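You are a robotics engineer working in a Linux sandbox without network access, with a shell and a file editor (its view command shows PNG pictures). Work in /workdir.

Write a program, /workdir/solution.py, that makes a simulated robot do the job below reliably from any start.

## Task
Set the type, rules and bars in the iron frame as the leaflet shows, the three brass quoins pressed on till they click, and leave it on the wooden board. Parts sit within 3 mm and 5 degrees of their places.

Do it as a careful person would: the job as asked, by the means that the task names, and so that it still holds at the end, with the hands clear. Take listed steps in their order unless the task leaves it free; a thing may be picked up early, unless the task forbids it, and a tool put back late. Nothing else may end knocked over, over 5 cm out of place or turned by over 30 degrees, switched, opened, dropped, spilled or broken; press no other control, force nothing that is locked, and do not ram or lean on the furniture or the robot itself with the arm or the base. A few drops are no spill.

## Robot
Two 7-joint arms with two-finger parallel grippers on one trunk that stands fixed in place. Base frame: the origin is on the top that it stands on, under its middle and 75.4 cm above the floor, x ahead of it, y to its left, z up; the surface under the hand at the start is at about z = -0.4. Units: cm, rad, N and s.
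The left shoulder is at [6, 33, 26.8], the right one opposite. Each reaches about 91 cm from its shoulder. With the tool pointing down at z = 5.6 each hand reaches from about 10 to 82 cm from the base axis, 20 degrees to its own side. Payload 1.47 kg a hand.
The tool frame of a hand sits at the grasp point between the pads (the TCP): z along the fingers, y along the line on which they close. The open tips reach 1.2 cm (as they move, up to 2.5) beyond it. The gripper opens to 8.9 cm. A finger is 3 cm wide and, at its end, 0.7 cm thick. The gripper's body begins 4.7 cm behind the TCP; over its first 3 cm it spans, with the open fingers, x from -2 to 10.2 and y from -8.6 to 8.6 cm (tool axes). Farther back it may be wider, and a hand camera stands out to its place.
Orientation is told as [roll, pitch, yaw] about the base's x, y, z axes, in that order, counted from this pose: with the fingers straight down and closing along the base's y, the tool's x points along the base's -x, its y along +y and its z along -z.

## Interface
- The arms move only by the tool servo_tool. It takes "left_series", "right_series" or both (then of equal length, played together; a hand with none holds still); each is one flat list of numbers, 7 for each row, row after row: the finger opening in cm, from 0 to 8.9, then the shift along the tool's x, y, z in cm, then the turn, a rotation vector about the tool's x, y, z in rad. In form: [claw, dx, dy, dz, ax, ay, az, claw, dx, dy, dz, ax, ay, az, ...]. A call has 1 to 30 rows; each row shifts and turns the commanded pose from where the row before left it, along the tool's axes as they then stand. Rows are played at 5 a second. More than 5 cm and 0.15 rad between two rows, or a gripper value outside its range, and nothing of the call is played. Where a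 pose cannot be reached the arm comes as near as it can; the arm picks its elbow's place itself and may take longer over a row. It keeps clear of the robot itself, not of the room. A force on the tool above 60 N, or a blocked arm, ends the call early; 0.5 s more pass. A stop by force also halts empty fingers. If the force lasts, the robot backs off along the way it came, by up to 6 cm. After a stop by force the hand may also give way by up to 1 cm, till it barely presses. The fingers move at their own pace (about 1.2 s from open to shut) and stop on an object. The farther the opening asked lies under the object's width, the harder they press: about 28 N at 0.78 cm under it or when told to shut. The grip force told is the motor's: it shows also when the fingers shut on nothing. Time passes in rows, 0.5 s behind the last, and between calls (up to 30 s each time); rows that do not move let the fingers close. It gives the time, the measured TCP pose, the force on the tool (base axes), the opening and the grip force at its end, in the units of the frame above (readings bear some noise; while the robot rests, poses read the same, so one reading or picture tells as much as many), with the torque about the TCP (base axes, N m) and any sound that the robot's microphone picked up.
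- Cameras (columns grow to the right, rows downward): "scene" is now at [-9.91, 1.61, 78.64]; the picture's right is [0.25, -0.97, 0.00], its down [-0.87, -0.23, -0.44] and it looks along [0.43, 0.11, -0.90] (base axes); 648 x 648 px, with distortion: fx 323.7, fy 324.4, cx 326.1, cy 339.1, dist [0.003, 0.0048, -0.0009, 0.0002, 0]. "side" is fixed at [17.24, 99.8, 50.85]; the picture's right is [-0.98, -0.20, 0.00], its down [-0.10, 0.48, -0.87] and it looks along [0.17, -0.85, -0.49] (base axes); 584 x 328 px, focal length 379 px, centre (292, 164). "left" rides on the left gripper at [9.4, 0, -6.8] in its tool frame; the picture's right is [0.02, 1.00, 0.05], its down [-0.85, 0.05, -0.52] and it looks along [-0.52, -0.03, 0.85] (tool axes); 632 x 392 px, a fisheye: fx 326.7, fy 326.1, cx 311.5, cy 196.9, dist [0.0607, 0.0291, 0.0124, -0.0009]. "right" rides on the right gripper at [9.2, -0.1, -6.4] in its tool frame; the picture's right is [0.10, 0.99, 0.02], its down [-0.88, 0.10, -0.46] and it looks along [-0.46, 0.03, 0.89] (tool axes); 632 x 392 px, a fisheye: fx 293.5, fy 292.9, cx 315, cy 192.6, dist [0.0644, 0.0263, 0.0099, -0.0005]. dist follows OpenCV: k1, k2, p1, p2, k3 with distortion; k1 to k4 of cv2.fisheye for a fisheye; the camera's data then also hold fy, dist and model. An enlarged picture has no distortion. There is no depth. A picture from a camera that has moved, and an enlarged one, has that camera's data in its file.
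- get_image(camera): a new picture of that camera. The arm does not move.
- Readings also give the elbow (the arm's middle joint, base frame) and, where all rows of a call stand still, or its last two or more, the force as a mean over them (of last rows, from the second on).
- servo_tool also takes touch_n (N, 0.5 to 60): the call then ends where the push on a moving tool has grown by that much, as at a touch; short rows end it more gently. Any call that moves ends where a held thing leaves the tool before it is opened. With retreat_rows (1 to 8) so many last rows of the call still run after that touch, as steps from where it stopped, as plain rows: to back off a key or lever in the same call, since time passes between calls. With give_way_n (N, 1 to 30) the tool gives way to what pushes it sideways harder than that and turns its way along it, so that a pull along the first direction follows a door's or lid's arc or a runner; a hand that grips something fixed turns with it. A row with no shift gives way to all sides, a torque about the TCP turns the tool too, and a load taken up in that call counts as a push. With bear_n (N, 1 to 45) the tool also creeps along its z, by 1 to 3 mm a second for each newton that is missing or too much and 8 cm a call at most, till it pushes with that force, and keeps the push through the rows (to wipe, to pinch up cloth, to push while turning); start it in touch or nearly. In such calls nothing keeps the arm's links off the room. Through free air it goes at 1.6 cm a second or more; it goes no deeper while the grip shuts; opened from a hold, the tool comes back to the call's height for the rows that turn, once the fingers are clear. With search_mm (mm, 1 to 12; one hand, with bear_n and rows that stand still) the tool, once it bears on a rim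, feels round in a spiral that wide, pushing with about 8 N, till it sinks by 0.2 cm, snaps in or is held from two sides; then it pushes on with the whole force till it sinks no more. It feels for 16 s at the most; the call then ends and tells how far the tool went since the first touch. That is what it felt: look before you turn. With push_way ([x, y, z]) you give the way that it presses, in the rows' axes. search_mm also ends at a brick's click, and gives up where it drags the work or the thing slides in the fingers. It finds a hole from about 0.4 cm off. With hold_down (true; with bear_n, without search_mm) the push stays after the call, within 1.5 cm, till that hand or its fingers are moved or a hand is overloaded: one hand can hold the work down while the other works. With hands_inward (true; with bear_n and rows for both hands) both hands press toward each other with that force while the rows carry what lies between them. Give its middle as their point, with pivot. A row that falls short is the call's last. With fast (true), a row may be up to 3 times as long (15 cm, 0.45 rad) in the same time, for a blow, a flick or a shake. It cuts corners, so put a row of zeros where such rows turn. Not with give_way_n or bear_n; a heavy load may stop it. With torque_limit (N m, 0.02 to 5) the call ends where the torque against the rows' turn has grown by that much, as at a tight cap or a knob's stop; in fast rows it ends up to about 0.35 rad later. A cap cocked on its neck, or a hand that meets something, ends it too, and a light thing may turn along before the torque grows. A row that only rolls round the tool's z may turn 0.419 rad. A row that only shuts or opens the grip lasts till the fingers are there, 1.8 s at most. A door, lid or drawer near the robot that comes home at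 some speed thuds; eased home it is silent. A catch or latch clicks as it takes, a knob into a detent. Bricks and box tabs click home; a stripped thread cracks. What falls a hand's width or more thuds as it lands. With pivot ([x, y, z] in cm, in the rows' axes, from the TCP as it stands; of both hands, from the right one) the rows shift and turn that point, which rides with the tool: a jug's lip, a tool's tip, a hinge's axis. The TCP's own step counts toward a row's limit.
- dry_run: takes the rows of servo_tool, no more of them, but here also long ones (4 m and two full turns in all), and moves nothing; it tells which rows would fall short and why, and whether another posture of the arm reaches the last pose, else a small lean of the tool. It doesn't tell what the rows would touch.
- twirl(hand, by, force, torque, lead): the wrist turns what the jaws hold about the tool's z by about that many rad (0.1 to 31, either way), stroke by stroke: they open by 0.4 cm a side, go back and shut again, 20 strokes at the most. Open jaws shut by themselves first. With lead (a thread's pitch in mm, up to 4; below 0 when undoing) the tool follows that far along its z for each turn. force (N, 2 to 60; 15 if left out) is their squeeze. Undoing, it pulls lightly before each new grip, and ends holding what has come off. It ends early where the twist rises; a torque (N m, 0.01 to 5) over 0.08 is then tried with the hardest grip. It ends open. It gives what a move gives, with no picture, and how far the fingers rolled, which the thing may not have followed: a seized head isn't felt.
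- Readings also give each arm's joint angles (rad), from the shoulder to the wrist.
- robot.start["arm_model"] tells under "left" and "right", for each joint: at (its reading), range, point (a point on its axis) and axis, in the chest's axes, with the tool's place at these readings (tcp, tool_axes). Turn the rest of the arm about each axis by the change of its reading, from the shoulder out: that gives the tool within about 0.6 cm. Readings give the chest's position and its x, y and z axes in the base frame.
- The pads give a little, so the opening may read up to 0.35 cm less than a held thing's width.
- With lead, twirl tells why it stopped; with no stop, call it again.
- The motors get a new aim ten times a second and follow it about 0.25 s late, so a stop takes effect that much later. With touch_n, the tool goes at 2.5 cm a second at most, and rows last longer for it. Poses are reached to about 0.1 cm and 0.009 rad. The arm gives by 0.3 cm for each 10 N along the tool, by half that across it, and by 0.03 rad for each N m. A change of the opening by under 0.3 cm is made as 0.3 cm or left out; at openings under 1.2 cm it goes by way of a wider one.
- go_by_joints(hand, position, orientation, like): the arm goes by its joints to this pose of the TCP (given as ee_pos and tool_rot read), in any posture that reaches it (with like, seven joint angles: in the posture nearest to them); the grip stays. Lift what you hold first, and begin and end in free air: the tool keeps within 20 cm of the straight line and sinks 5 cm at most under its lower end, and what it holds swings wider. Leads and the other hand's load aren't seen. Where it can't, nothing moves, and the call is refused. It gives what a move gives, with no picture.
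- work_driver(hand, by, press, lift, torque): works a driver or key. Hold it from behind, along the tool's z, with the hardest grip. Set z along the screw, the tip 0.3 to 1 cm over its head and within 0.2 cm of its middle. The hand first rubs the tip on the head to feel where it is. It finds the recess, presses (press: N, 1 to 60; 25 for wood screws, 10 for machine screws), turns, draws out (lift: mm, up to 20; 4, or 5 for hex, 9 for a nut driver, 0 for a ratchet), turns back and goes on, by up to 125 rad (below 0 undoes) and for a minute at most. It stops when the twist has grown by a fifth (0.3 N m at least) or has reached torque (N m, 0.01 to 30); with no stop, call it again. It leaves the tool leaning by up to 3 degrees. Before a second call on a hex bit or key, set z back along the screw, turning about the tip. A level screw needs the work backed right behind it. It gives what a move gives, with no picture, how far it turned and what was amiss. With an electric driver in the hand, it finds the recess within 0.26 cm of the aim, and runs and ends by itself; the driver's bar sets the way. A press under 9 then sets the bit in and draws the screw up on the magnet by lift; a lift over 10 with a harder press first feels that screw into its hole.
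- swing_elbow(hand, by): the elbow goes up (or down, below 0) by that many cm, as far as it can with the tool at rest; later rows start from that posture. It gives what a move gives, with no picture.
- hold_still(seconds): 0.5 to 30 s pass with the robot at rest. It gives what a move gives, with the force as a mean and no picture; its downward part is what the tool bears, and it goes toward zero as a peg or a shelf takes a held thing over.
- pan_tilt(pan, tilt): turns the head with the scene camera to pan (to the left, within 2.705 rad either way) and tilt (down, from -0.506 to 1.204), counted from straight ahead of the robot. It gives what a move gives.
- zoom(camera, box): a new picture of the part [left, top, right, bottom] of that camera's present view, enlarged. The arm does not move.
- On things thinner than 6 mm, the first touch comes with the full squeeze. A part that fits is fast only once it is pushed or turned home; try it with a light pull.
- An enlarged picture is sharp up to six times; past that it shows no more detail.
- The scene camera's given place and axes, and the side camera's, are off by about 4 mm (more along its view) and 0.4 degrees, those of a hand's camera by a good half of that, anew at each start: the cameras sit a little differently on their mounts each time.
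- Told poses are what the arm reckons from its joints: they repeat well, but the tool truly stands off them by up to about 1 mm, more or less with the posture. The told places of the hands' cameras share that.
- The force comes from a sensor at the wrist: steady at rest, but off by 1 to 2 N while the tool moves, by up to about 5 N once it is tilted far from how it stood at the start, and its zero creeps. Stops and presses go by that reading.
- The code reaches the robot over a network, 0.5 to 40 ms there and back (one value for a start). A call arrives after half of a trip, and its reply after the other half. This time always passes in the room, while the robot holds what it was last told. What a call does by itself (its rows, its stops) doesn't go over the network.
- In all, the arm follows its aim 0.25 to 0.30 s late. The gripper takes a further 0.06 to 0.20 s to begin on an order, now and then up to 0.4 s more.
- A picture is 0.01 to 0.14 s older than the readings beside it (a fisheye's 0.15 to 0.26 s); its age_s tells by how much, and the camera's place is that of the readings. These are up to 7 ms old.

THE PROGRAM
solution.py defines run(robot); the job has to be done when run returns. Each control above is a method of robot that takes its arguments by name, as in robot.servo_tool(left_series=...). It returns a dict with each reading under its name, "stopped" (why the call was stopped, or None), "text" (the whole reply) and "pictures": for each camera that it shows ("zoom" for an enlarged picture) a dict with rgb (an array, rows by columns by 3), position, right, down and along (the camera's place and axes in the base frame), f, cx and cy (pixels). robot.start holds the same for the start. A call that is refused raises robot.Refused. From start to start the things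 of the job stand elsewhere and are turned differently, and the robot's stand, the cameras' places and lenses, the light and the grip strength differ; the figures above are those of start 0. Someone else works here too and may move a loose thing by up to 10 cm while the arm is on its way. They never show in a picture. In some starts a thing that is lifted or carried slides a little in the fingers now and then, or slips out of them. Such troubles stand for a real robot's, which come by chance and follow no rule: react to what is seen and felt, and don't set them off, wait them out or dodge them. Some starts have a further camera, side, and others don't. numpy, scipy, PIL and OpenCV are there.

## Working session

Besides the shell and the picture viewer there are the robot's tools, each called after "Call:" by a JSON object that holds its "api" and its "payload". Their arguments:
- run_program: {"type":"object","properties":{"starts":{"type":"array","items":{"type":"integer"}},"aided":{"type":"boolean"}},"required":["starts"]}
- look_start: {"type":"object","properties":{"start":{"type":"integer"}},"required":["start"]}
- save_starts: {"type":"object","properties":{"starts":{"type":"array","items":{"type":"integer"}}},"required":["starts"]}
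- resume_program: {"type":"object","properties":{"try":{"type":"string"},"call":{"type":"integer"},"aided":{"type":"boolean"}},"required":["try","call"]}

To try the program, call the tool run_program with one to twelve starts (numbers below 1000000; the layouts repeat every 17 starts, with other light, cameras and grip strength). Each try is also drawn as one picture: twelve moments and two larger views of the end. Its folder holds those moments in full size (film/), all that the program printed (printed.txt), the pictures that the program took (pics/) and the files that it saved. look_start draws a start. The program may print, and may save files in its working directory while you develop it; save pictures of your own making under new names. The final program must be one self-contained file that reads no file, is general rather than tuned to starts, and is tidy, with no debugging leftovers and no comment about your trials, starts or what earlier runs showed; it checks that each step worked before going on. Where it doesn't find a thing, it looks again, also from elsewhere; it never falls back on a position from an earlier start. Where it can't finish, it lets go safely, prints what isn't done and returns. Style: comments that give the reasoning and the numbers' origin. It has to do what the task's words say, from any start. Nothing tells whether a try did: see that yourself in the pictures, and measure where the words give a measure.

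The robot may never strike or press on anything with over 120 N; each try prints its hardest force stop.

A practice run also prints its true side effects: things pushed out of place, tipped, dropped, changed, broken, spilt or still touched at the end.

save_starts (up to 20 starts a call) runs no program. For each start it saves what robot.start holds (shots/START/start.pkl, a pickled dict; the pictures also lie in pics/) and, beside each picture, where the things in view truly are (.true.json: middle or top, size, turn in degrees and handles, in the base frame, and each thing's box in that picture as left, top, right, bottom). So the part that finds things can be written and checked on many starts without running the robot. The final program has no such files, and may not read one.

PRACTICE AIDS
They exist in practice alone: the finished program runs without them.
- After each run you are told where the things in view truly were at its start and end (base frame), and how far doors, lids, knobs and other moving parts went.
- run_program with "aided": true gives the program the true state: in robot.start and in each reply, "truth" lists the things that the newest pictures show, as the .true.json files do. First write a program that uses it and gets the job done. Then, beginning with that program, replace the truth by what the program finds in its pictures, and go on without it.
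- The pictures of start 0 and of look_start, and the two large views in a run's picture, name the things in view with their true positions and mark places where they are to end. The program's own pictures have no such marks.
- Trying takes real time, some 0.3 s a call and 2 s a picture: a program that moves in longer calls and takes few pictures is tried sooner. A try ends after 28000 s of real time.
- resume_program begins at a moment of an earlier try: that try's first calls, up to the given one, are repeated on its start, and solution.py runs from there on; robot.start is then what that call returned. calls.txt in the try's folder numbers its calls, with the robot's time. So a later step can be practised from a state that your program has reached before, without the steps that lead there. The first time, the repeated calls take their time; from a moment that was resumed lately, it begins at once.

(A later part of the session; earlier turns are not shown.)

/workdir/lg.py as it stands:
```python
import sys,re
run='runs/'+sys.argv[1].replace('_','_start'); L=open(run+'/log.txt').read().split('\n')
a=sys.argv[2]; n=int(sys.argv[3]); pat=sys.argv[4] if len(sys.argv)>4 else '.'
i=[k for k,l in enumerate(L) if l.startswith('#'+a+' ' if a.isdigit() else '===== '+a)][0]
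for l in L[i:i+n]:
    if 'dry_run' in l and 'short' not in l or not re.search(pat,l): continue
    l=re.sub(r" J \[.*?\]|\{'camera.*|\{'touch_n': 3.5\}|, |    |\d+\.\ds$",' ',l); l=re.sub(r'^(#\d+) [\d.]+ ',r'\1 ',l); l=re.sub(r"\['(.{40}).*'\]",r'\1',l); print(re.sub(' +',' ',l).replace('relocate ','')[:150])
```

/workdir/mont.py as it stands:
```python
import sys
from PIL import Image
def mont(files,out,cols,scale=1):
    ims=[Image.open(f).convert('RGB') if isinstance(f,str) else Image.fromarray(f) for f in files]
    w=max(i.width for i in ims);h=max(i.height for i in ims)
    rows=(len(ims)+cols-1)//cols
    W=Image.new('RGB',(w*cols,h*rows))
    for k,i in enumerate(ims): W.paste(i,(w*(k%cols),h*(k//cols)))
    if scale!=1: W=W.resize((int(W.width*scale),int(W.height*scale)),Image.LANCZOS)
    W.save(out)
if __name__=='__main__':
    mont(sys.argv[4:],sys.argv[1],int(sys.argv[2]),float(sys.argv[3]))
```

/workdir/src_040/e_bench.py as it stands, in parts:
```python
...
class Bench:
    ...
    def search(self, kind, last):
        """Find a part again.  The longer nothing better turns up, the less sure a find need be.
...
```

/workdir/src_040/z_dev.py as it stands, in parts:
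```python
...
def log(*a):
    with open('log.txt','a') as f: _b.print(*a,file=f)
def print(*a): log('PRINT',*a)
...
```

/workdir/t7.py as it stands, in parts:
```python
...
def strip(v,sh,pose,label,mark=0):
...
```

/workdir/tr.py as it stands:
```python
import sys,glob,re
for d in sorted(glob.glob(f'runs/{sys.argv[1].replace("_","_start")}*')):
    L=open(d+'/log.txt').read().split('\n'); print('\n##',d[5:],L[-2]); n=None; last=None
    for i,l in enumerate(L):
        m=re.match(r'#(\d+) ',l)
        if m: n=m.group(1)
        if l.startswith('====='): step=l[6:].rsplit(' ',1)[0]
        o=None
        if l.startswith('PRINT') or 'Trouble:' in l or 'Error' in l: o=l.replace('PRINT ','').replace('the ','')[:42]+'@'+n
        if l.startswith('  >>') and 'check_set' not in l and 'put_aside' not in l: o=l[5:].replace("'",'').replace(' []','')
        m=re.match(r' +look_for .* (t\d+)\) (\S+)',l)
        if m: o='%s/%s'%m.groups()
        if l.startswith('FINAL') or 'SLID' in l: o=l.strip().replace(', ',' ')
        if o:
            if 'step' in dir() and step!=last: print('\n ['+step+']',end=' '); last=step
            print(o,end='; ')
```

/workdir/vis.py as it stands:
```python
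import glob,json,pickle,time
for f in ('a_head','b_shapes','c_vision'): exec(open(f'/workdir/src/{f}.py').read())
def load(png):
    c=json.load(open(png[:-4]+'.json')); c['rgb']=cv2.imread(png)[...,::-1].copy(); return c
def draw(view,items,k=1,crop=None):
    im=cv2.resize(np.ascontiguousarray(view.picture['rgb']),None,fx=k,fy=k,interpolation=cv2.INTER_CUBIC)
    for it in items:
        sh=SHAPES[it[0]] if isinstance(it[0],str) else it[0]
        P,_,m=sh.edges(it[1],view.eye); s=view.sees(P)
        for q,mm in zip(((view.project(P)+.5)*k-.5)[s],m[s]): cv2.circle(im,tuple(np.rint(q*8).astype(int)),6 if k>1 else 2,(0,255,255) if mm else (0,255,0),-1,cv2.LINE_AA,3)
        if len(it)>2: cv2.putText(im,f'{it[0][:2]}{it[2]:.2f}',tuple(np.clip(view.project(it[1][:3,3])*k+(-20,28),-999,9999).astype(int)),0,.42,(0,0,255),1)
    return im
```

Call:
{"api": "run_program", "payload": {"starts": [266,272,273,274,275,276]}}

```text
start 266: the program ran to its end; ended at 1893 s after 1143 calls; force stops 0; side effects: none; picture: runs/040_start266/film.png
truly, at the start (base frame, cm): iron frame middle [27.0, -1.8, 1.2], turned -93.0 degrees; wooden board top [29.0, -1.9, -0.7], turned -93.0 degrees; wooden rule middle [38.4, -22.5, 1.4], turned 90.0 degrees; star ornament middle [29.7, 20.1, 1.4], turned 60.0 degrees; wood letter n middle [37.2, 26.6, 1.4], turned 114.0 degrees; wood letter e middle [35.8, 20.3, 1.4], turned -9.0 degrees; wood letter p middle [41.0, 6.2, 1.4], turned -149.0 degrees; wood letter o middle [35.9, 13.7, 1.4], turned 115.0 degrees; star ornament middle [23.0, 21.4, 1.4], turned 114.0 degrees; wooden rule middle [32.4, -23.4, 1.4], turned 95.0 degrees; wood letter o middle [37.8, 33.3, 1.4], turned 130.0 degrees; wood letter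 i middle [21.7, 14.4, 1.4], turned -93.0 degrees; wood letter d middle [31.9, 31.6, 1.4], turned -169.0 degrees; wood letter u middle [22.0, 34.1, 1.4], turned -149.0 degrees; wood letter t middle [30.4, 24.8, 1.4], turned -28.0 degrees; wood letter s middle [21.8, 27.7, 1.4], turned 89.0 degrees
truly, at the end (base frame, cm): iron frame middle [27.1, -1.7, 1.2], turned -93.0 degrees; wooden board top [29.0, -1.9, -0.7], turned -93.0 degrees; wooden rule middle [23.8, 0.1, 1.9], turned 87.0 degrees; star ornament middle [31.7, 6.6, 1.9], turned 87.0 degrees; wood letter n middle [31.6, 3.9, 1.9], turned 87.0 degrees; wood letter e middle [31.4, 1.1, 1.9], turned -93.0 degrees; wood letter p middle [31.2, -1.6, 1.9], turned -93.0 degrees; wood letter o middle [31.1, -4.6, 1.9], turned 87.0 degrees; star ornament middle [30.9, -7.3, 1.9], turned 87.0 degrees; wooden rule middle [33.8, -0.5, 1.9], turned 87.0 degrees; wood letter o middle [26.7, 6.4, 1.9], turned 87.0 degrees; wood letter i middle [26.6, 4.1, 1.9], turned -93.0 degrees; wood letter d middle [26.4, 1.8, 1.9], turned -93.0 degrees; wood letter u middle [26.3, -1.2, 1.9], turned -93.0 degrees; wood letter t middle [26.1, -4.1, 1.9], turned -93.0 degrees; wood letter s middle [25.9, -6.8, 1.9], turned 87.0 degrees
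set 20

start 272: the program ran to its end; ended at 2082 s after 1106 calls; force stops 0; side effects: none; picture: runs/040_start272/film.png
truly, at the start (base frame, cm): iron frame middle [30.3, 12.7, 1.5], turned -98.0 degrees; wooden board top [32.2, 12.4, -0.4], turned -98.0 degrees; wooden rule middle [36.5, -11.3, 1.7], turned -103.0 degrees; star ornament middle [36.1, 34.3, 1.7], turned -2.0 degrees; wood letter n middle [43.3, 48.3, 1.7], turned -86.0 degrees; wood letter e middle [35.2, 39.1, 1.7], turned 103.0 degrees; wood letter p middle [37.2, 48.3, 1.7], turned -109.0 degrees; wood letter o middle [40.3, 27.1, 1.7], turned -92.0 degrees; star ornament middle [28.9, 35.6, 1.7], turned 64.0 degrees; wooden rule middle [34.4, -8.6, 1.7], turned 75.0 degrees; wood letter o middle [43.1, 38.1, 1.7], turned 131.0 degrees; wood letter i middle [26.1, 29.7, 1.7], turned -98.0 degrees; wood letter d middle [46.6, 15.9, 1.7], turned 82.0 degrees; wood letter u middle [12.0, 41.9, 0.8], turned -104.0 degrees; wood letter t middle [45.5, 22.3, 1.7], turned 42.0 degrees; wood letter s middle [28.6, 42.1, 1.7], turned -95.0 degrees
truly, at the end (base frame, cm): iron frame middle [30.3, 12.7, 1.5], turned -98.0 degrees; wooden board top [32.2, 12.4, -0.4], turned -98.0 degrees; wooden rule middle [27.2, 14.8, 2.2], turned -98.0 degrees; star ornament middle [35.6, 20.7, 2.2], turned -98.0 degrees; wood letter n middle [35.2, 18.0, 2.2], turned -98.0 degrees; wood letter e middle [34.8, 15.2, 2.2], turned -98.0 degrees; wood letter p middle [34.5, 12.5, 2.2], turned -98.0 degrees; wood letter o middle [34.1, 9.5, 2.2], turned -98.0 degrees; star ornament middle [33.7, 6.9, 2.2], turned 82.0 degrees; wooden rule middle [32.2, 14.1, 2.2], turned 82.0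 degrees; wood letter o middle [30.5, 20.8, 2.2], turned 82.0 degrees; wood letter i middle [30.2, 18.5, 2.2], turned -98.0 degrees; wood letter d middle [29.9, 16.3, 2.2], turned -98.0 degrees; wood letter u middle [29.5, 13.3, 2.2], turned -98.0 degrees; wood letter t middle [29.2, 10.4, 2.2], turned -98.0 degrees; wood letter s middle [28.8, 7.8, 2.2], turned -98.0 degrees
set 17

start 273: the program ran to its end; ended at 1297 s after 836 calls; force stops 0; side effects: none; picture: runs/040_start273/film.png
truly, at the start (base frame, cm): iron frame middle [27.2, -17.5, 0.9], turned -91.0 degrees; wooden board top [29.1, -17.5, -1.0], turned -91.0 degrees; wooden rule middle [37.3, -37.1, 1.0], turned 83.0 degrees; star ornament middle [35.3, 0.6, 1.0], turned -30.0 degrees; wood letter n middle [38.0, 8.9, 1.0], turned -166.0 degrees; wood letter e middle [3.0, 17.1, 0.2], turned -134.0 degrees; wood letter p middle [28.8, 11.6, 1.0], turned 16.0 degrees; wood letter o middle [41.6, -4.3, 1.0], turned -39.0 degrees; star ornament middle [21.3, 4.6, 1.0], turned -54.0 degrees; wooden rule middle [34.3, -39.2, 1.0], turned 89.0 degrees; wood letter o middle [38.4, 15.2, 1.0], turned 150.0 degrees; wood letter i middle [21.3, -1.6, 1.0], turned -91.0 degrees; wood letter d middle [28.8, -1.7, 1.0], turned -91.0 degrees; wood letter u middle [11.1, 9.3, 0.2], turned 12.0 degrees; wood letter t middle [26.5, 16.8, 1.0], turned -79.0 degrees; wood letter s middle [40.2, -10.3, 1.0], turned 98.0 degrees
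truly, at the end (base frame, cm): iron frame middle [27.2, -17.5, 0.9], turned -91.0 degrees; wooden board top [29.1, -17.5, -1.0], turned -91.0 degrees; wooden rule middle [33.9, -15.9, 1.5], turned 89.0 degrees; star ornament middle [31.5, -8.9, 1.5], turned -91.0 degrees; wood letter n middle [31.5, -11.6, 1.5], turned 89.0 degrees; wood letter e middle [31.4, -14.5, 1.5], turned -91.0 degrees; wood letter p middle [31.4, -17.1, 1.5], turned -91.0 degrees; wood letter o middle [31.4, -20.2, 1.5], turned -91.0 degrees; star ornament middle [31.3, -22.8, 1.5], turned -91.0 degrees; wooden rule middle [23.9, -15.8, 1.5], turned 89.0 degrees; wood letter o middle [26.5, -9.4, 1.5], turned 89.0 degrees; wood letter i middle [26.5, -11.7, 1.5], turned -91.0 degrees; wood letter d middle [26.4, -13.9, 1.5], turned -91.0 degrees; wood letter u middle [26.4, -17.0, 1.5], turned -91.0 degrees; wood letter t middle [26.4, -19.8, 1.5], turned -91.0 degrees; wood letter s middle [26.3, -22.5, 1.5], turned 89.0 degrees
set 20

start 274: the program ran to its end; ended at 2118 s after 1068 calls; force stops 0; side effects: none; picture: runs/040_start274/film.png
truly, at the start (base frame, cm): iron frame middle [30.7, -6.3, 1.8], turned -77.0 degrees; wooden board top [32.6, -5.9, -0.1], turned -77.0 degrees; wooden rule middle [45.5, -25.6, 1.9], turned 104.0 degrees; star ornament middle [26.7, 17.0, 1.9], turned 117.0 degrees; wood letter n middle [41.6, 9.0, 1.9], turned -129.0 degrees; wood letter e middle [35.8, 11.7, 1.9], turned 14.0 degrees; wood letter p middle [25.4, 27.9, 1.9], turned 95.0 degrees; wood letter o middle [32.8, 29.9, 1.9], turned 136.0 degrees; star ornament middle [5.7, 10.1, 1.1], turned -86.0 degrees; wooden rule middle [42.3, -24.7, 1.9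], turned 105.0 degrees; wood letter o middle [17.1, 26.5, 1.9], turned 96.0 degrees; wood letter i middle [21.2, 7.6, 1.9], turned -77.0 degrees; wood letter d middle [28.6, 9.3, 1.9], turned -77.0 degrees; wood letter u middle [32.7, 22.0, 1.9], turned 104.0 degrees; wood letter t middle [41.7, 15.1, 1.9], turned 23.0 degrees; wood letter s middle [16.4, 21.2, 1.9], turned 103.0 degrees
truly, at the end (base frame, cm): iron frame middle [30.7, -6.3, 1.8], turned -77.0 degrees; wooden board top [32.6, -5.9, -0.1], turned -77.0 degrees; wooden rule middle [27.1, -5.4, 2.4], turned 103.0 degrees; star ornament middle [32.8, 3.1, 2.4], turned 103.0 degrees; wood letter n middle [33.5, 0.5, 2.4], turned -77.0 degrees; wood letter e middle [34.1, -2.4, 2.4], turned -77.0 degrees; wood letter p middle [34.7, -5.0, 2.4], turned -77.0 degrees; wood letter o middle [28.1, 1.4, 2.4], turned 103.0 degrees; star ornament middle [36.0, -10.5, 2.4], turned -77.0 degrees; wooden rule middle [32.0, -4.3, 2.4], turned 103.0 degrees; wood letter o middle [35.4, -7.9, 2.4], turned 103.0 degrees; wood letter i middle [28.6, -0.8, 2.4], turned -77.0 degrees; wood letter d middle [29.1, -3.0, 2.4], turned -77.0 degrees; wood letter u middle [29.8, -6.0, 2.4], turned -77.0 degrees; wood letter t middle [30.5, -8.8, 2.4], turned -77.0 degrees; wood letter s middle [31.1, -11.4, 2.4], turned 103.0 degrees
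set 17

start 275: the program ran to its end; ended at 2011 s after 1109 calls; force stops 0; side effects: none; picture: runs/040_start275/film.png
truly, at the start (base frame, cm): iron frame middle [27.5, 2.7, 1.8], turned -86.0 degrees; wooden board top [29.5, 2.9, 0.0], turned -86.0 degrees; wooden rule middle [38.8, -19.7, 2.0], turned 104.0 degrees; star ornament middle [28.2, 26.6, 2.0], turned -49.0 degrees; wood letter n middle [35.7, 38.0, 2.0], turned -96.0 degrees; wood letter e middle [35.5, 25.5, 2.0], turned 47.0 degrees; wood letter p middle [41.4, 14.7, 2.0], turned 95.0 degrees; wood letter o middle [17.8, 35.6, 2.0], turned 21.0 degrees; star ornament middle [20.0, 26.2, 2.0], turned -96.0 degrees; wooden rule middle [35.4, -20.1, 2.0], turned 99.0 degrees; wood letter o middle [35.9, 19.3, 2.0], turned 6.0 degrees; wood letter i middle [20.1, 18.3, 2.0], turned -86.0 degrees; wood letter d middle [28.0, 18.8, 2.0], turned -86.0 degrees; wood letter u middle [32.4, 31.4, 2.0], turned -169.0 degrees; wood letter t middle [19.3, 30.7, 2.0], turned 101.0 degrees; wood letter s middle [42.2, 6.3, 2.0], turned 76.0 degrees
truly, at the end (base frame, cm): iron frame middle [27.5, 2.8, 1.8], turned -86.0 degrees; wooden board top [29.5, 2.9, 0.0], turned -86.0 degrees; wooden rule middle [24.1, 4.2, 2.5], turned 94.0 degrees; star ornament middle [32.0, -2.3, 2.5], turned -86.0 degrees; wood letter n middle [31.3, 9.0, 2.5], turned -86.0 degrees; wood letter e middle [31.5, 6.1, 2.5], turned -86.0 degrees; wood letter p middle [31.6, 3.4, 2.5], turned -86.0 degrees; wood letter o middle [26.2, 10.8, 2.5], turned -86.0 degrees; star ornament middle [31.1, 11.6, 2.5], turned -86.0 degrees; wooden rule middle [29.1, 4.5, 2.5], turned 94.0 degrees; wood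 letter o middle [31.8, 0.4, 2.5], turned -86.0 degrees; wood letter i middle [26.3, 8.5, 2.5], turned -86.0 degrees; wood letter d middle [26.5, 6.2, 2.5], turned -86.0 degrees; wood letter u middle [26.6, 3.2, 2.5], turned -86.0 degrees; wood letter t middle [26.8, 0.3, 2.5], turned -86.0 degrees; wood letter s middle [27.0, -2.3, 2.5], turned 94.0 degrees
set 17

start 276: the program ran to its end; ended at 1493 s after 1011 calls; force stops 0; side effects: none; picture: runs/040_start276/film.png
truly, at the start (base frame, cm): iron frame middle [27.6, -9.5, 1.7], turned -88.0 degrees; wooden board top [29.6, -9.4, -0.2], turned -88.0 degrees; wooden rule middle [41.6, -31.4, 1.8], turned 96.0 degrees; star ornament middle [42.1, 10.7, 1.8], turned 111.0 degrees; wood letter n middle [17.7, 25.0, 1.8], turned -122.0 degrees; wood letter e middle [25.9, 20.1, 1.8], turned 106.0 degrees; wood letter p middle [26.3, 27.2, 1.8], turned 47.0 degrees; wood letter o middle [42.2, -2.9, 1.8], turned 5.0 degrees; star ornament middle [21.8, 13.6, 1.8], turned 97.0 degrees; wooden rule middle [36.2, -31.6, 1.8], turned 92.0 degrees; wood letter o middle [35.8, 26.4, 1.8], turned -88.0 degrees; wood letter i middle [20.6, 6.7, 1.8], turned -88.0 degrees; wood letter d middle [28.5, 7.0, 1.8], turned -88.0 degrees; wood letter u middle [42.7, -11.0, 1.8], turned -37.0 degrees; wood letter t middle [36.0, 15.6, 1.8], turned 106.0 degrees; wood letter s middle [19.0, 19.9, 1.8], turned 79.0 degrees
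truly, at the end (base frame, cm): iron frame middle [27.6, -9.4, 1.7], turned -88.0 degrees; wooden board top [29.6, -9.4, -0.2], turned -88.0 degrees; wooden rule middle [24.2, -7.9, 2.3], turned 92.0 degrees; star ornament middle [32.0, -14.6, 2.3], turned 92.0 degrees; wood letter n middle [31.6, -3.3, 2.3], turned -88.0 degrees; wood letter e middle [31.7, -6.2, 2.3], turned -88.0 degrees; wood letter p middle [31.8, -8.9, 2.3], turned -88.0 degrees; wood letter o middle [31.9, -11.9, 2.3], turned -88.0 degrees; star ornament middle [31.5, -0.6, 2.3], turned 92.0 degrees; wooden rule middle [29.2, -7.7, 2.3], turned 92.0 degrees; wood letter o middle [26.5, -1.4, 2.3], turned -88.0 degrees; wood letter i middle [26.6, -3.7, 2.3], turned -88.0 degrees; wood letter d middle [26.7, -5.9, 2.3], turned -88.0 degrees; wood letter u middle [26.8, -9.0, 2.3], turned -88.0 degrees; wood letter t middle [26.9, -11.8, 2.3], turned -88.0 degrees; wood letter s middle [26.9, -14.5, 2.3], turned 92.0 degrees
set 20
```

```bash
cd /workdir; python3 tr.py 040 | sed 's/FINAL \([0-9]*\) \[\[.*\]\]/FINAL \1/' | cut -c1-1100
```

```text
## 040_start266 real 3625 cpu 552

 [U] U is not where it was@442; t0/1.04; 
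 [S] S did not come along@540; t0/0.99; 
 [long bar] t6/0.50; t0/0.86; 
 [quoin] FORCED DROP@755; quoin did not come along@760; t59/0.43; t0/0.86; quoin does not go down on its pin@883; quoin does not go down on its pin@1001; FINAL 20; The forme is set and all three quoins have@1143; 
## 040_start272 real 3753 cpu 684

 [star] star is not where it was@95; t0/1.11; SLID star 0.33; 
 [long bar] long bar does not come down beside type@601; long bar does not come down beside type@650; 
 [quoin] FORCED DROP@744; quoin did not come along@746; t82/0.69; move_aside [quoin]; move_aside [quoin]; make_room [quoin]; drag_clear [quoin]; t90/0.69; move_aside [quoin]; move_aside [quoin]; make_room [quoin]; drag_clear [quoin]; t90/0.69; move_aside [quoin]; move_aside [quoin]; quoin is not where it was@799; t90/0.69; move_aside [quoin]; move_aside [quoin]; quoin is not where it was@832; t90/0.69; move_aside [quoin]; move_aside [quoin]; quoin is not where it was@871; t90/0.71; move_aside [quoin]; move_aside [quoin]; quoin is not where it was@910; t90/0.67; move_aside [quoin]; move_aside [quoin]; quoin is not where it was@945; t90/0.68; move_aside [quoin]; move_aside [quoin]; quoin is not where it was@981; t90/0.69; move_aside [quoin]; move_aside [quoin]; make_room [quoin]; drag_clear [quoin]; t90/0.71; move_aside [quoin]; move_aside [quoin]; quoin is not where it was@1040; t90/0.71; move_aside [quoin]; move_aside [quoin]; quoin is not where it was@1079; FINAL 17; Not set: quoin, quoin, quoin@1106; 
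## 040_start273 real 2311 cpu 261

 [O] O did not come along@326; t0/1.05; 
 [S] SLID S 0.35; 
 [quoin] FORCED DROP@649; quoin did not come along@654; t135/0.46; t0/0.87; FINAL 20; The forme is set and all three quoins have@836; 
## 040_start274 real 3751 cpu 853

 [rule] t106/0.57; t0/0.74; 
 [quoin] FORCED DROP@641; quoin did not come along@643; t70/0.71; move_aside [quoin]; quoin is not where it was@673; t70/0.75; move_aside [quoin]; quoin is not where it was@713; t69/0.77; move_aside [quoin]; quoin is not where it was@753; t69/0.75; move_aside [quoin]; quoin is not where it was@790; t70/0.75; move_aside [quoin]; quoin is not where it was@827; t70/0.77; move_aside [quoin]; quoin is not where it was@860; t70/0.75; move_aside [quoin]; quoin is not where it was@900; t70/0.75; move_aside [quoin]; quoin is not where it was@940; t71/0.75; move_aside [quoin]; quoin is not where it was@977; t70/0.74; move_aside [quoin]; quoin is not where it was@1011; t69/0.77; move_aside [quoin]; quoin is not where it was@1048; FINAL 17; Not set: quoin, quoin, quoin@1068; 
## 040_start275 real 3453 cpu 684

 [star] star is not where it was@92; t0/1.11; 
 [U] SLID U 0.54; 
 [quoin] FORCED DROP@657; quoin did not come along@659; t68/0.72; move_aside [quoin]; quoin is not where it was@697; t73/0.69; move_aside [quoin]; quoin is not where it was@737; t73/0.70; move_aside [quoin]; quoin is not where it was@774; t70/0.69; move_aside [quoin]; quoin is not where it was@808; t73/0.71; move_aside [quoin]; quoin is not where it was@847; t72/0.68; move_aside [quoin]; quoin is not where it was@889; t73/0.69; move_aside [quoin]; quoin is not where it was@929; t71/0.67; move_aside [quoin]; quoin is not where it was@964; t73/0.68; move_aside [quoin]; quoin is not where it was@1006; t73/0.66; move_aside [quoin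]; quoin is not where it was@1045; t74/0.69; move_aside [quoin]; quoin is not where it was@1086; FINAL 17; Not set: quoin, quoin, quoin@1109; 
## 040_start276 real 2950 cpu 227

 [quoin] FORCED DROP@603; quoin did not come along@605; t69/0.73; move_aside [quoin]; hand_over; move_aside [quoin]; hand_over; quoin does not go down on its pin@770; quoin does not go down on its pin@938; FINAL 20; The forme is set and all three quoins have@1011; 
```

```bash
cd /workdir && python3 lg.py 040_274 668 12 | cut -c1-110; for s in 266 272 273 274 275 276; do grep -h "GAPS\|=====" runs/040_start$s/log.txt | sed 's/ *GAPS [a-zA-Z ]*//; s/===== /\n/; s/  */ /g' | tr '\n' '~' | sed 's/~~/\n/g; s/~/ /g' | grep "bar" | cut -c1-200; done; for s in 266 276; do python3 lg.py 040_$s "quoin 0" 2000 "QUOIN|PRINT|====|INHAND" | tr '\n' ';' | sed 's/QUOIN//g; s/ 0\. *\]/]/g; s/0\././g; s/  */ /g' | cut -c1-1500; echo; done
```

```text
#668 R [24.45 -3.27 13.96] [0 0 124] F [-1.0 -0.6 0.6] w 8.88 0.1 
#669 get_image 
 look_for quoin (25.27 -5.33 2.72 y12.7 t70) 0.71 
 >> check_set []
 rule (27.12 -5.41 1.30 y-77.2 t0) 0.85 d0.07 
 rule (27.11 -5.45 1.30 y-77.0 t0) 0.79 d0.11 
 rule (27.49 -7.00 1.30 y-77.2 t0) 0.79 d1.70 
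 long bar (26.12 -5.66 1.30 y102.9 t0) 0.85 d0.08 
 long bar (26.11 -5.72 1.30 y102.9 t0) 0.84 d0.13 
 long bar (26.14 -5.67 1.30 y103.0 t0) 0.79 d0.08 
===== quoin 1
 >> move_aside ['quoin']
long bar 0
long bar 1 [1.75 0.49] 0.1 [0.04 0.5 ] 0.2 [0.05 0.14] 0.4
short bar 0 [0.7 1.74] 4.0 [ 0.73 -0.02] 3.1 [0.3 0.05] 0.7 [0.03 0.07] 0.2
long bar 2
long bar 2 [-0.07 0.35] -0.1 [-0.08 0.07] 0.0
long bar 3
long bar 3 [-0.05 0.3 ] -0.0 [0.02 0.1 ] -0.1
long bar 0
long bar 1
long bar 1
long bar 2
long bar 2 [1.85 0.34] 0.2 [-0.01 0.28] 0.0 [ 0.04 -0.06] 0.4
short bar 0 [0.74 1.64] 4.8 [ 0.71 -0.01] 3.5 [-0.01 0.03] -0.1
long bar 0 [1.92 0.32] 0.1 [0.03 0.29] 0.0 [ 0.14 -0.07] 0.4
short bar 0 [0.81 1.69] 4.4 [ 0.86 -0.03] 3.6 [-0.07 -0.01] 0.2
long bar 0 [1.79 0.41] 0.1 [-0. 0.4] -0.1 [0.01 0.03] 0.4
short bar 0 [0.83 1.53] 4.4 [0.79 0.01] 3.3 [ 0. -0.02] 0.0
long bar 0 [1.8 0.45] -0.1 [-0.01 0.46] -0.0 [0.07 0.01] 0.4
short bar 0 [0.71 1.55] 5.0 [ 0.64 -0.03] 3.0 [-0.01 0.06] 0.1
long bar 0 [1.77 0.18] 0.1 [-0.01 0.16] -0.3 [0.05 0.02] 0.2
short bar 0 [0.76 1.49] 4.0 [ 0.71 -0.03] 2.8 [-0.04 0.02] 0.6
long bar 1
long bar 1 [0.04 0.2 ] -0.8 [0.08 0.02] 0.3
short bar 1
short bar 1 [0.53 0.05] -0.3 [-0.03 0.04] -0.2
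===== quoin 0;PRINT FORCED DROP;PRINT the quoin did not come along;===== quoin 1;===== quoin 1; INHAND quoin -.06 0 .76; [. .] 1.78; [-.2 .] 1.77; [.2 .] 1.78; [-.1 .17] 1.77; [-.1 -.17] 1.77; [.1 .17] 1.78; [ .1 -.17] 1.77; [-.3 .17] .75; [-.3 -.17] 1.49; [.3 .17] 1.78; [ .3 -.17] 1.78; [. .35] 1.78; [ . -.35] 1.78; [-.4 .] 1.48; [.4 .] 1.79; [-.2 .35] .8; [-.2 -.35] .76; [.2 .35] 1.79; [ .2 -.35] 1.76;PRINT the quoin does not go down on its pin;===== long bar 2; INHAND quoin -.01 0 .76;===== long bar 2;===== quoin 2; INHAND quoin -.02 0 .86; [. .] .79; [-.2 .] 1.52; [.2 .] 1.84; [-.1 .17] .99; [-.1 -.17] 1.5; [.1 .17] 1.82; [ .1 -.17] 1.81; [-.3 .17] 1.51; [-.3 -.17] 1.52; [.3 .17] 1.81; [ .3 -.17] 1.79; [. .35] .81; [ . -.35] .91; [-.4 .] 1.51; [.4 .] 1.81; [-.2 .35] 1.5; [-.2 -.35] 1.52; [.2 .35] 1.81; [ .2 -.35] 1.81;PRINT the quoin does not go down on its pin;===== long bar 3; INHAND quoin .02 0 .9;===== long bar 3;===== quoin 3; INHAND quoin -.07 0 .77; [. .] .12;===== quoin 0; INHAND quoin -.06 0 .8; [. .] -.0;===== quoin 0; INHAND quoin -.05 0 .85; [. .] .15;PRINT The forme is set and all three quoins have clicked.;

===== quoin 0;PRINT FORCED DROP;PRINT the quoin did not come along;===== quoin 1;===== quoin 1; INHAND quoin .07 0 .81;===== quoin 2; INHAND quoin -.01 0 .96; INHAND quoin -.08 0 .91;===== quoin 3; INHAND quoin -.08 0 .81; [. .] .56; [-.2 .] .71; [.2 .] 1.61; [-.1 .17] .76; [-.1 -.17] .71; [.1 .17] 1.61; [ .1 -.17] 1.55; [-.3 .17] .79; [-.3 -.17] .62; [.3 .17] 1.66; [ .3 -.17] 1.66; [. .35] 1.6; [ . -.35] 1.6; [-.4 .] .98; [.4 .] 1.61; [-.2 .35] 1.4; [-.2 -.35] 1.43; [.2 .35] 1.53; [ .2 -.35] 1.54;PRINT the quoin does not go down on its pin;===== long bar 1; INHAND quoin -.18 0 .6;===== long bar 1;===== quoin 4; INHAND quoin -.05 0 .82; [. .] .13;=====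 quoin 0; INHAND quoin -.05 0 .87; [. .] .25;===== quoin 0; INHAND quoin -.03 0 .78; [. .] .57; [-.2 .] .66; [.2 .] .67; [-.1 .17] 1.11; [-.1 -.17] .55; [.1 .17] .61; [ .1 -.17] .68; [-.3 .17] 1.77; [-.3 -.17] .76; [.3 .17] 1.76; [ .3 -.17] .7; [. .35] 1.76; [ . -.35] 1.21; [-.4 .] .82; [.4 .] .78; [-.2 .35] 1.75; [-.2 -.35] .8; [.2 .35] 1.29; [ .2 -.35] 1.72;PRINT the quoin does not go down on its pin;===== short bar 1; INHAND quoin -.09 0 .73;===== short bar 1;===== quoin 1; INHAND quoin .01 0 .85; [. .] .12;PRINT The forme is set and all three quoins have clicked.;
```

```bash
cd /workdir && for s in 266 272 273 274 275 276; do echo "# $s"; python3 - $s <<'EOF'
import sys,re
L=open(f'runs/040_start{sys.argv[1]}/log.txt').read().split('\n')
for i,l in enumerate(L):
    if re.search('GAPS .* bar',l):
        nx=[k for k in L[i+1:] if 'GAPS' in k or '=====' in k]
        if nx and '=====' in nx[0]:
            p=[k for k in L[i-9:i] if "'touch_n': 7" in k]; r=[k for k in L[i-3:i] if 'relocate' in k and 'bar' in k]
            print(l.strip()[5:],'|',r and r[-1].split(')')[1][:12],'|',p and re.sub(r' w .*?(ST)?$',r' \1',p[-1]))
EOF
done; python3 lg.py 040_272 "long bar 0" 400 "touch_n|PRINT|choose|INHAND" | cut -c1-130 | head -24
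```

```text
# 266
long bar [0.05 0.14] 0.4 |  0.87 d0.34  | #700 1244.3 L [26.16, -0.06, 4.13] [11, 0, -93] F [-1.4, 0.4, 1.4] ST
short bar [0.03 0.07] 0.2 |  0.89 d0.07  | #745 1311.0 R [28.48, -5.3, 4.15] [-11, 0, 177] F [0.1, -1.1, -0.2] ST
long bar [-0.08  0.07] 0.0 |  0.86 d0.28  | #911 1594.1 L [26.2, -0.04, 4.11] [-11, 0, 87] F [-0.9, -0.3, -0.3] ST
long bar [0.02 0.1 ] -0.1 |  0.81 d0.21  | #1035 1751.6 L [26.15, -0.0, 4.11] [-12, 0, 87] F [-1.2, -0.1, -0.2] ST
# 272
long bar [ 0.04 -0.06] 0.4 |  0.77 d0.04  | #701 1061.7 R [29.79, 14.51, 4.37] [11, 0, -98] F [-3.3, 1.6, -0.4] 
short bar [-0.01  0.03] -0.1 |  0.77 d0.08  | #731 1103.4 R [31.53, 9.11, 4.4] [11, 0, -8] F [0.0, 0.1, -0.8] ST
# 273
long bar [ 0.14 -0.07] 0.4 |  0.72 d0.04  | #583 926.8 R [26.47, -16.0, 3.64] [11, 0, -91] F [-4.4, 1.0, 0.6] 
short bar [-0.07 -0.01] 0.2 |  0.80 d0.13  | #619 982.8 L [28.81, -20.84, 3.88] [-11, 0, 179] F [-0.7, -5.1, -1.1] 
# 274
long bar [0.01 0.03] 0.4 |  0.91 d0.05  | #598 1009.9 R [29.65, -4.84, 4.64] [11, 0, -77] F [-3.2, -1.2, 1.0] 
short bar [ 0.   -0.02] 0.0 |  0.82 d0.02  | #628 1051.5 R [33.06, -9.26, 4.57] [11, 0, 13] F [-0.5, -3.8, 1.6] 
# 275
long bar [0.07 0.01] 0.4 |  0.93 d0.03  | #614 881.8 R [26.73, 4.35, 4.7] [11, 0, -86] F [-4.2, 0.5, -0.3] 
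short bar [-0.01  0.06] 0.1 |  0.88 d0.10  | #647 927.3 R [29.5, -0.48, 4.75] [-12, 0, -177] F [0.7, -3.7, 0.8] 
# 276
long bar [0.05 0.02] 0.2 |  0.71 d0.04  | #551 841.3 R [26.82, -7.86, 4.43] [11, 0, -88] F [-3.1, -0.5, -0.6] 
short bar [-0.04  0.02] 0.6 |  0.82 d0.07  | #581 884.2 R [29.37, -12.78, 4.47] [-11, 0, -178] F [0.9, -3.7, 0.4] 
long bar [0.08 0.02] 0.3 |  0.78 d0.04  | #800 1215.8 R [26.84, -7.9, 4.47] [11, 0, -88] F [-5.0, 0.3, -0.4] 
short bar [-0.03  0.04] -0.2 |  0.75 d0.12  | #965 1427.3 R [29.3, -12.78, 4.43] [11, 0, 2] F [1.2, -3.9, -0.1] 
 choose_grasp right h-101 tilt0 w1.2 o2.40 (27.68 -9.32 0.57 y79.3 t0) 
 choose_grasp right h-101 tilt0 w1.2 o2.40 (27.78 -9.31 0.57 y79.3 t0) 
 choose_grasp right h-101 tilt0 w1.2 o2.40 (27.72 -9.32 0.57 y79.1 t0) 
#588 R [26.28 -17.03 4.14] [0 0 -101] F [-0.1 0.6 -0.6] w 2.35 0.0 
 INHAND long bar 0.06 0 0.88
#593 R [24.65 5.45 5.56] [0 0 -97] F [0.1 0.7 -0.2] w 1.19 22.4 ["stopped in row 7 (right hand): the force on the tool changed by 
 INHAND long bar 0.07 0 0.9
#597 R [24.71 5.46 5.7] [0 -1 -98] F [-0.3 0.8 -0.8] w 1.19 22.8 ["stopped in row 6 (right hand): the force on the tool changed by
 INHAND long bar 0.04 0 0.91
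#601 R [24.59 5.83 6.98] [0 -6 -98] F [-0.3 0.5 -0.5] w 1.19 22.9 ["stopped in row 7 (right hand): the force on the tool changed b
PRINT the long bar does not come down beside the type
 INHAND long bar 0.06 0 0.89
#622 R [21.31 -19.5 4.93] [0 0 -143] F [-0.3 0.8 -0.7] w 1.19 22.5 ["stopped in row 7 (right hand): the force on the tool changed 
 choose_grasp right h-143 tilt0 w1.2 o2.40 (27.59 -14.77 0.57 y37.0 t0) 
 choose_grasp right h-143 tilt0 w1.2 o2.40 (27.59 -14.83 0.57 y36.5 t0) 
 choose_grasp right h-143 tilt0 w1.2 o2.40 (27.61 -14.82 0.57 y36.7 t0) 
#634 R [21.24 -19.52 4.17] [0 0 -143] F [-0.1 0.6 -0.2] w 2.4 0.0 
 INHAND long bar 0.09 0 0.92
#642 R [24.63 5.42 5.47] [0 1 -97] F [-0.4 0.3 0.7] w 1.19 19.0 ["stopped in row 8 (right hand): the force on the tool changed by 
 INHAND long bar 0.04 0 0.93
#646 R [24.52 5.4 5.5] [0 0 -97] F [-0.7 0.6 -0.8] w 1.19 19.2 ["stopped in row 7 (right hand): the force on the tool changed by a
 INHAND long bar 0.04 0 0.9
#650 R [24.53 5.75 6.86] [0 -5 -98] F [-0.3 1.2 -0.3] w 1.19 19.0 ["stopped in row 8 (right hand): the force on the tool changed b
PRINT the long bar does not come down beside the type
```

```bash
cd /workdir && python3 lg.py 040_272 588 34 | cut -c1-110; python3 lg.py 040_272 668 50 "choose|touch|#.* [LR] " | cut -c1-100 | head -16; python3 lg.py 040_272 560 40 "GAPS"; python3 fv.py 040_272 590,599 1 2
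```

```text
#588 R [26.28 -17.03 4.14] [0 0 -101] F [-0.1 0.6 -0.6] w 2.35 0.0 
#589 R [26.28 -17.04 4.13] [0 0 -101] F [0.0 0.6 -0.6] w 1.19 22.1 
#590 R [24.18 6.53 8.08] [0 0 -98] F [-0.2 0.5 -0.7] w 1.19 22.6 
#591 get_image 
 INHAND long bar 0.06 0 0.88
 frame (30.28 12.74 0.57 y-97.4 t0) 0.63 d0.04 
 frame (30.28 12.74 0.57 y-97.4 t0) 0.63 d0.04 
#592 R [24.69 5.39 7.62] [0 0 -97] F [-0.2 0.7 -0.5] w 1.19 22.5 
#593 R [24.65 5.45 5.56] [0 0 -97] F [0.1 0.7 -0.2] w 1.19 22.4 ["stopped in row 7 (right hand): the force on 
#594 R [24.31 6.51 8.09] [0 -1 -97] F [-0.1 0.4 -0.6] w 1.19 22.7 
#595 get_image 
 INHAND long bar 0.07 0 0.9
 frame (30.30 12.75 0.57 y-97.4 t0) 0.65 d0.03 
 frame (30.30 12.75 0.57 y-97.4 t0) 0.65 d0.03 
#596 R [24.69 5.48 7.68] [0 0 -98] F [-0.2 1.5 -1.1] w 1.19 23.1 
#597 R [24.71 5.46 5.7] [0 -1 -98] F [-0.3 0.8 -0.8] w 1.19 22.8 ["stopped in row 6 (right hand): the force on
#598 R [24.31 6.48 8.36] [0 0 -98] F [-0.1 0.5 -0.7] w 1.19 22.7 
#599 get_image 
 INHAND long bar 0.04 0 0.91
 frame (30.28 12.72 0.57 y-97.5 t0) 0.66 d0.04 
 frame (30.28 12.72 0.57 y-97.5 t0) 0.66 d0.04 
#600 R [24.51 5.76 9.15] [0 -6 -98] F [-0.4 0.9 -0.7] w 1.19 22.7 
#601 R [24.59 5.83 6.98] [0 -6 -98] F [-0.3 0.5 -0.5] w 1.19 22.9 ["stopped in row 7 (right hand): the force o
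PRINT the long bar does not come down beside the type
===== long bar 1
#602 L [30.36 53.6 26.07] [0 0 130] F [0.0 0.0 -0.6] w 8.83 0.0 
#603 L [30.36 53.6 26.07] [0 0 130] F [0.0 0.0 -0.6] w 8.83 0.1 
#604 L [30.36 53.6 26.07] [0 0 130] F [0.1 0.0 -0.5] w 8.83 0.1 
#605 R [24.6 5.84 6.97] [0 -6 -98] F [-0.4 0.6 -0.9] w 1.19 22.4 
#606 R [24.5 5.79 10.52] [0 -6 -98] F [-0.2 0.8 -1.0] w 1.19 22.3 
#607 L [30.36 53.59 26.07] [0 0 130] F [0.1 -0.2 -0.5] w 8.83 0.1 
#608 L [30.36 53.6 26.07] [0 0 130] F [-0.1 -0.1 -0.5] w 8.83 0.2 
#609 L [30.38 53.59 26.0] [0 0 130] F [0.0 -0.3 -0.4] w 8.83 0.1 {'hand': 'left' 'position': [30.4121254966207
#610 L [37.75 37.87 26.13] [0 0 99] F [0.2 0.0 -0.4] w 8.83 0.1 
#668 R [21.25 -19.54 8.03] [0 0 -142] F [-0.3 0.7 -0.7] w 2.4 0.1 
#669 L [30.34 53.61 25.99] [0 0 130] F [0.2 -0.2 -0.5] w 8.83 0.0 
#671 R [21.29 -19.53 14.02] [0 0 -142] F [-0.2 1.1 -0.9] w 2.4 0.0 
#672 R [25.35 -18.55 14.03] [0 0 -142] F [-0.3 0.8 -0.2] w 2.4 0.0 
#673 R [25.27 -18.51 13.98] [0 0 -142] F [-0.4 0.6 -0.7] w 2.4 0.0 {'hand': 'right' 'position': [25.
 choose_grasp right h-142 tilt-0 w1.2 o2.40 (27.57 -14.69 0.57 y37.6 t0) 
#676 R [33.8 -9.87 10.12] [0 0 -142] F [-0.3 0.8 -0.6] w 2.4 0.1 
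 choose_grasp right h-143 tilt-0 w1.2 o2.40 (27.53 -14.73 0.57 y37.5 t0) 
#678 R [33.72 -9.94 7.16] [0 0 -142] F [-0.3 0.5 -0.5] w 2.4 0.1 
 choose_grasp right h-142 tilt-0 w1.2 o2.40 (27.53 -14.73 0.57 y37.6 t0) 
#680 R [33.82 -9.89 4.16] [0 0 -142] F [-0.6 0.7 -0.5] w 2.4 0.1 
#681 R [33.82 -9.88 4.16] [0 0 -142] F [-0.3 0.7 -0.1] w 1.19 18.8 
#682 R [24.25 6.38 8.14] [0 0 83] F [0.0 0.5 -0.8] w 1.19 19.4 
#684 R [24.66 5.27 7.71] [0 0 83] F [-0.2 0.8 -0.9] w 1.19 18.7 
#685 R [24.63 5.27 4.67] [0 0 83] F [-0.4 0.7 0.3] w 1.19 19.3 ["stopped in row 11 (right hand): the
#686 R [24.64 5.28 4.66] [0 0 82] F [-0.1 0.5 -0.2] w 1.51 0.0 
 GAPS rule [1.8 1.71] -0.4
 GAPS rule [1.62 0.01] 0.2
 GAPS rule [0. 0.05] 0.5Traceback (most recent call last):
  File "/workdir/fv.py", line 27, in <module>
    v,F=getview(run,abs(c)); ims.append(draw(v,[(f[3],f[5],f[6]) for f in F if c>0],k))
        ~~~~~~~^^^^^^^^^^^^
  File "/workdir/fv.py", line 19, in getview
    v=View(load(picmap(run)[c])); F=[f for f in fits(run) if f[0]==c]
                ~~~~~~~~~~~^^^
KeyError: 590
```

View /workdir/v/a.png

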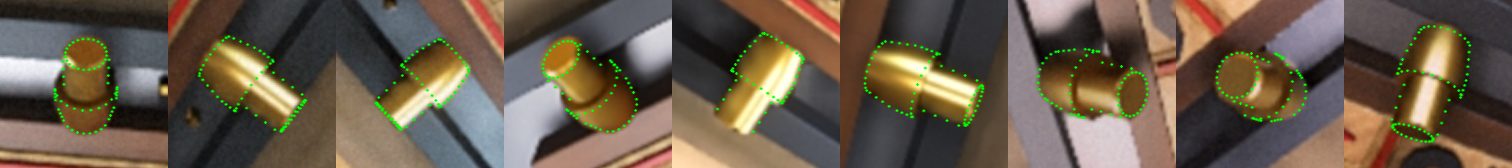

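```bash
cd /workdir && python3 fv.py 040_272 591,599,683 .8 3
```

```text
(no output)
```

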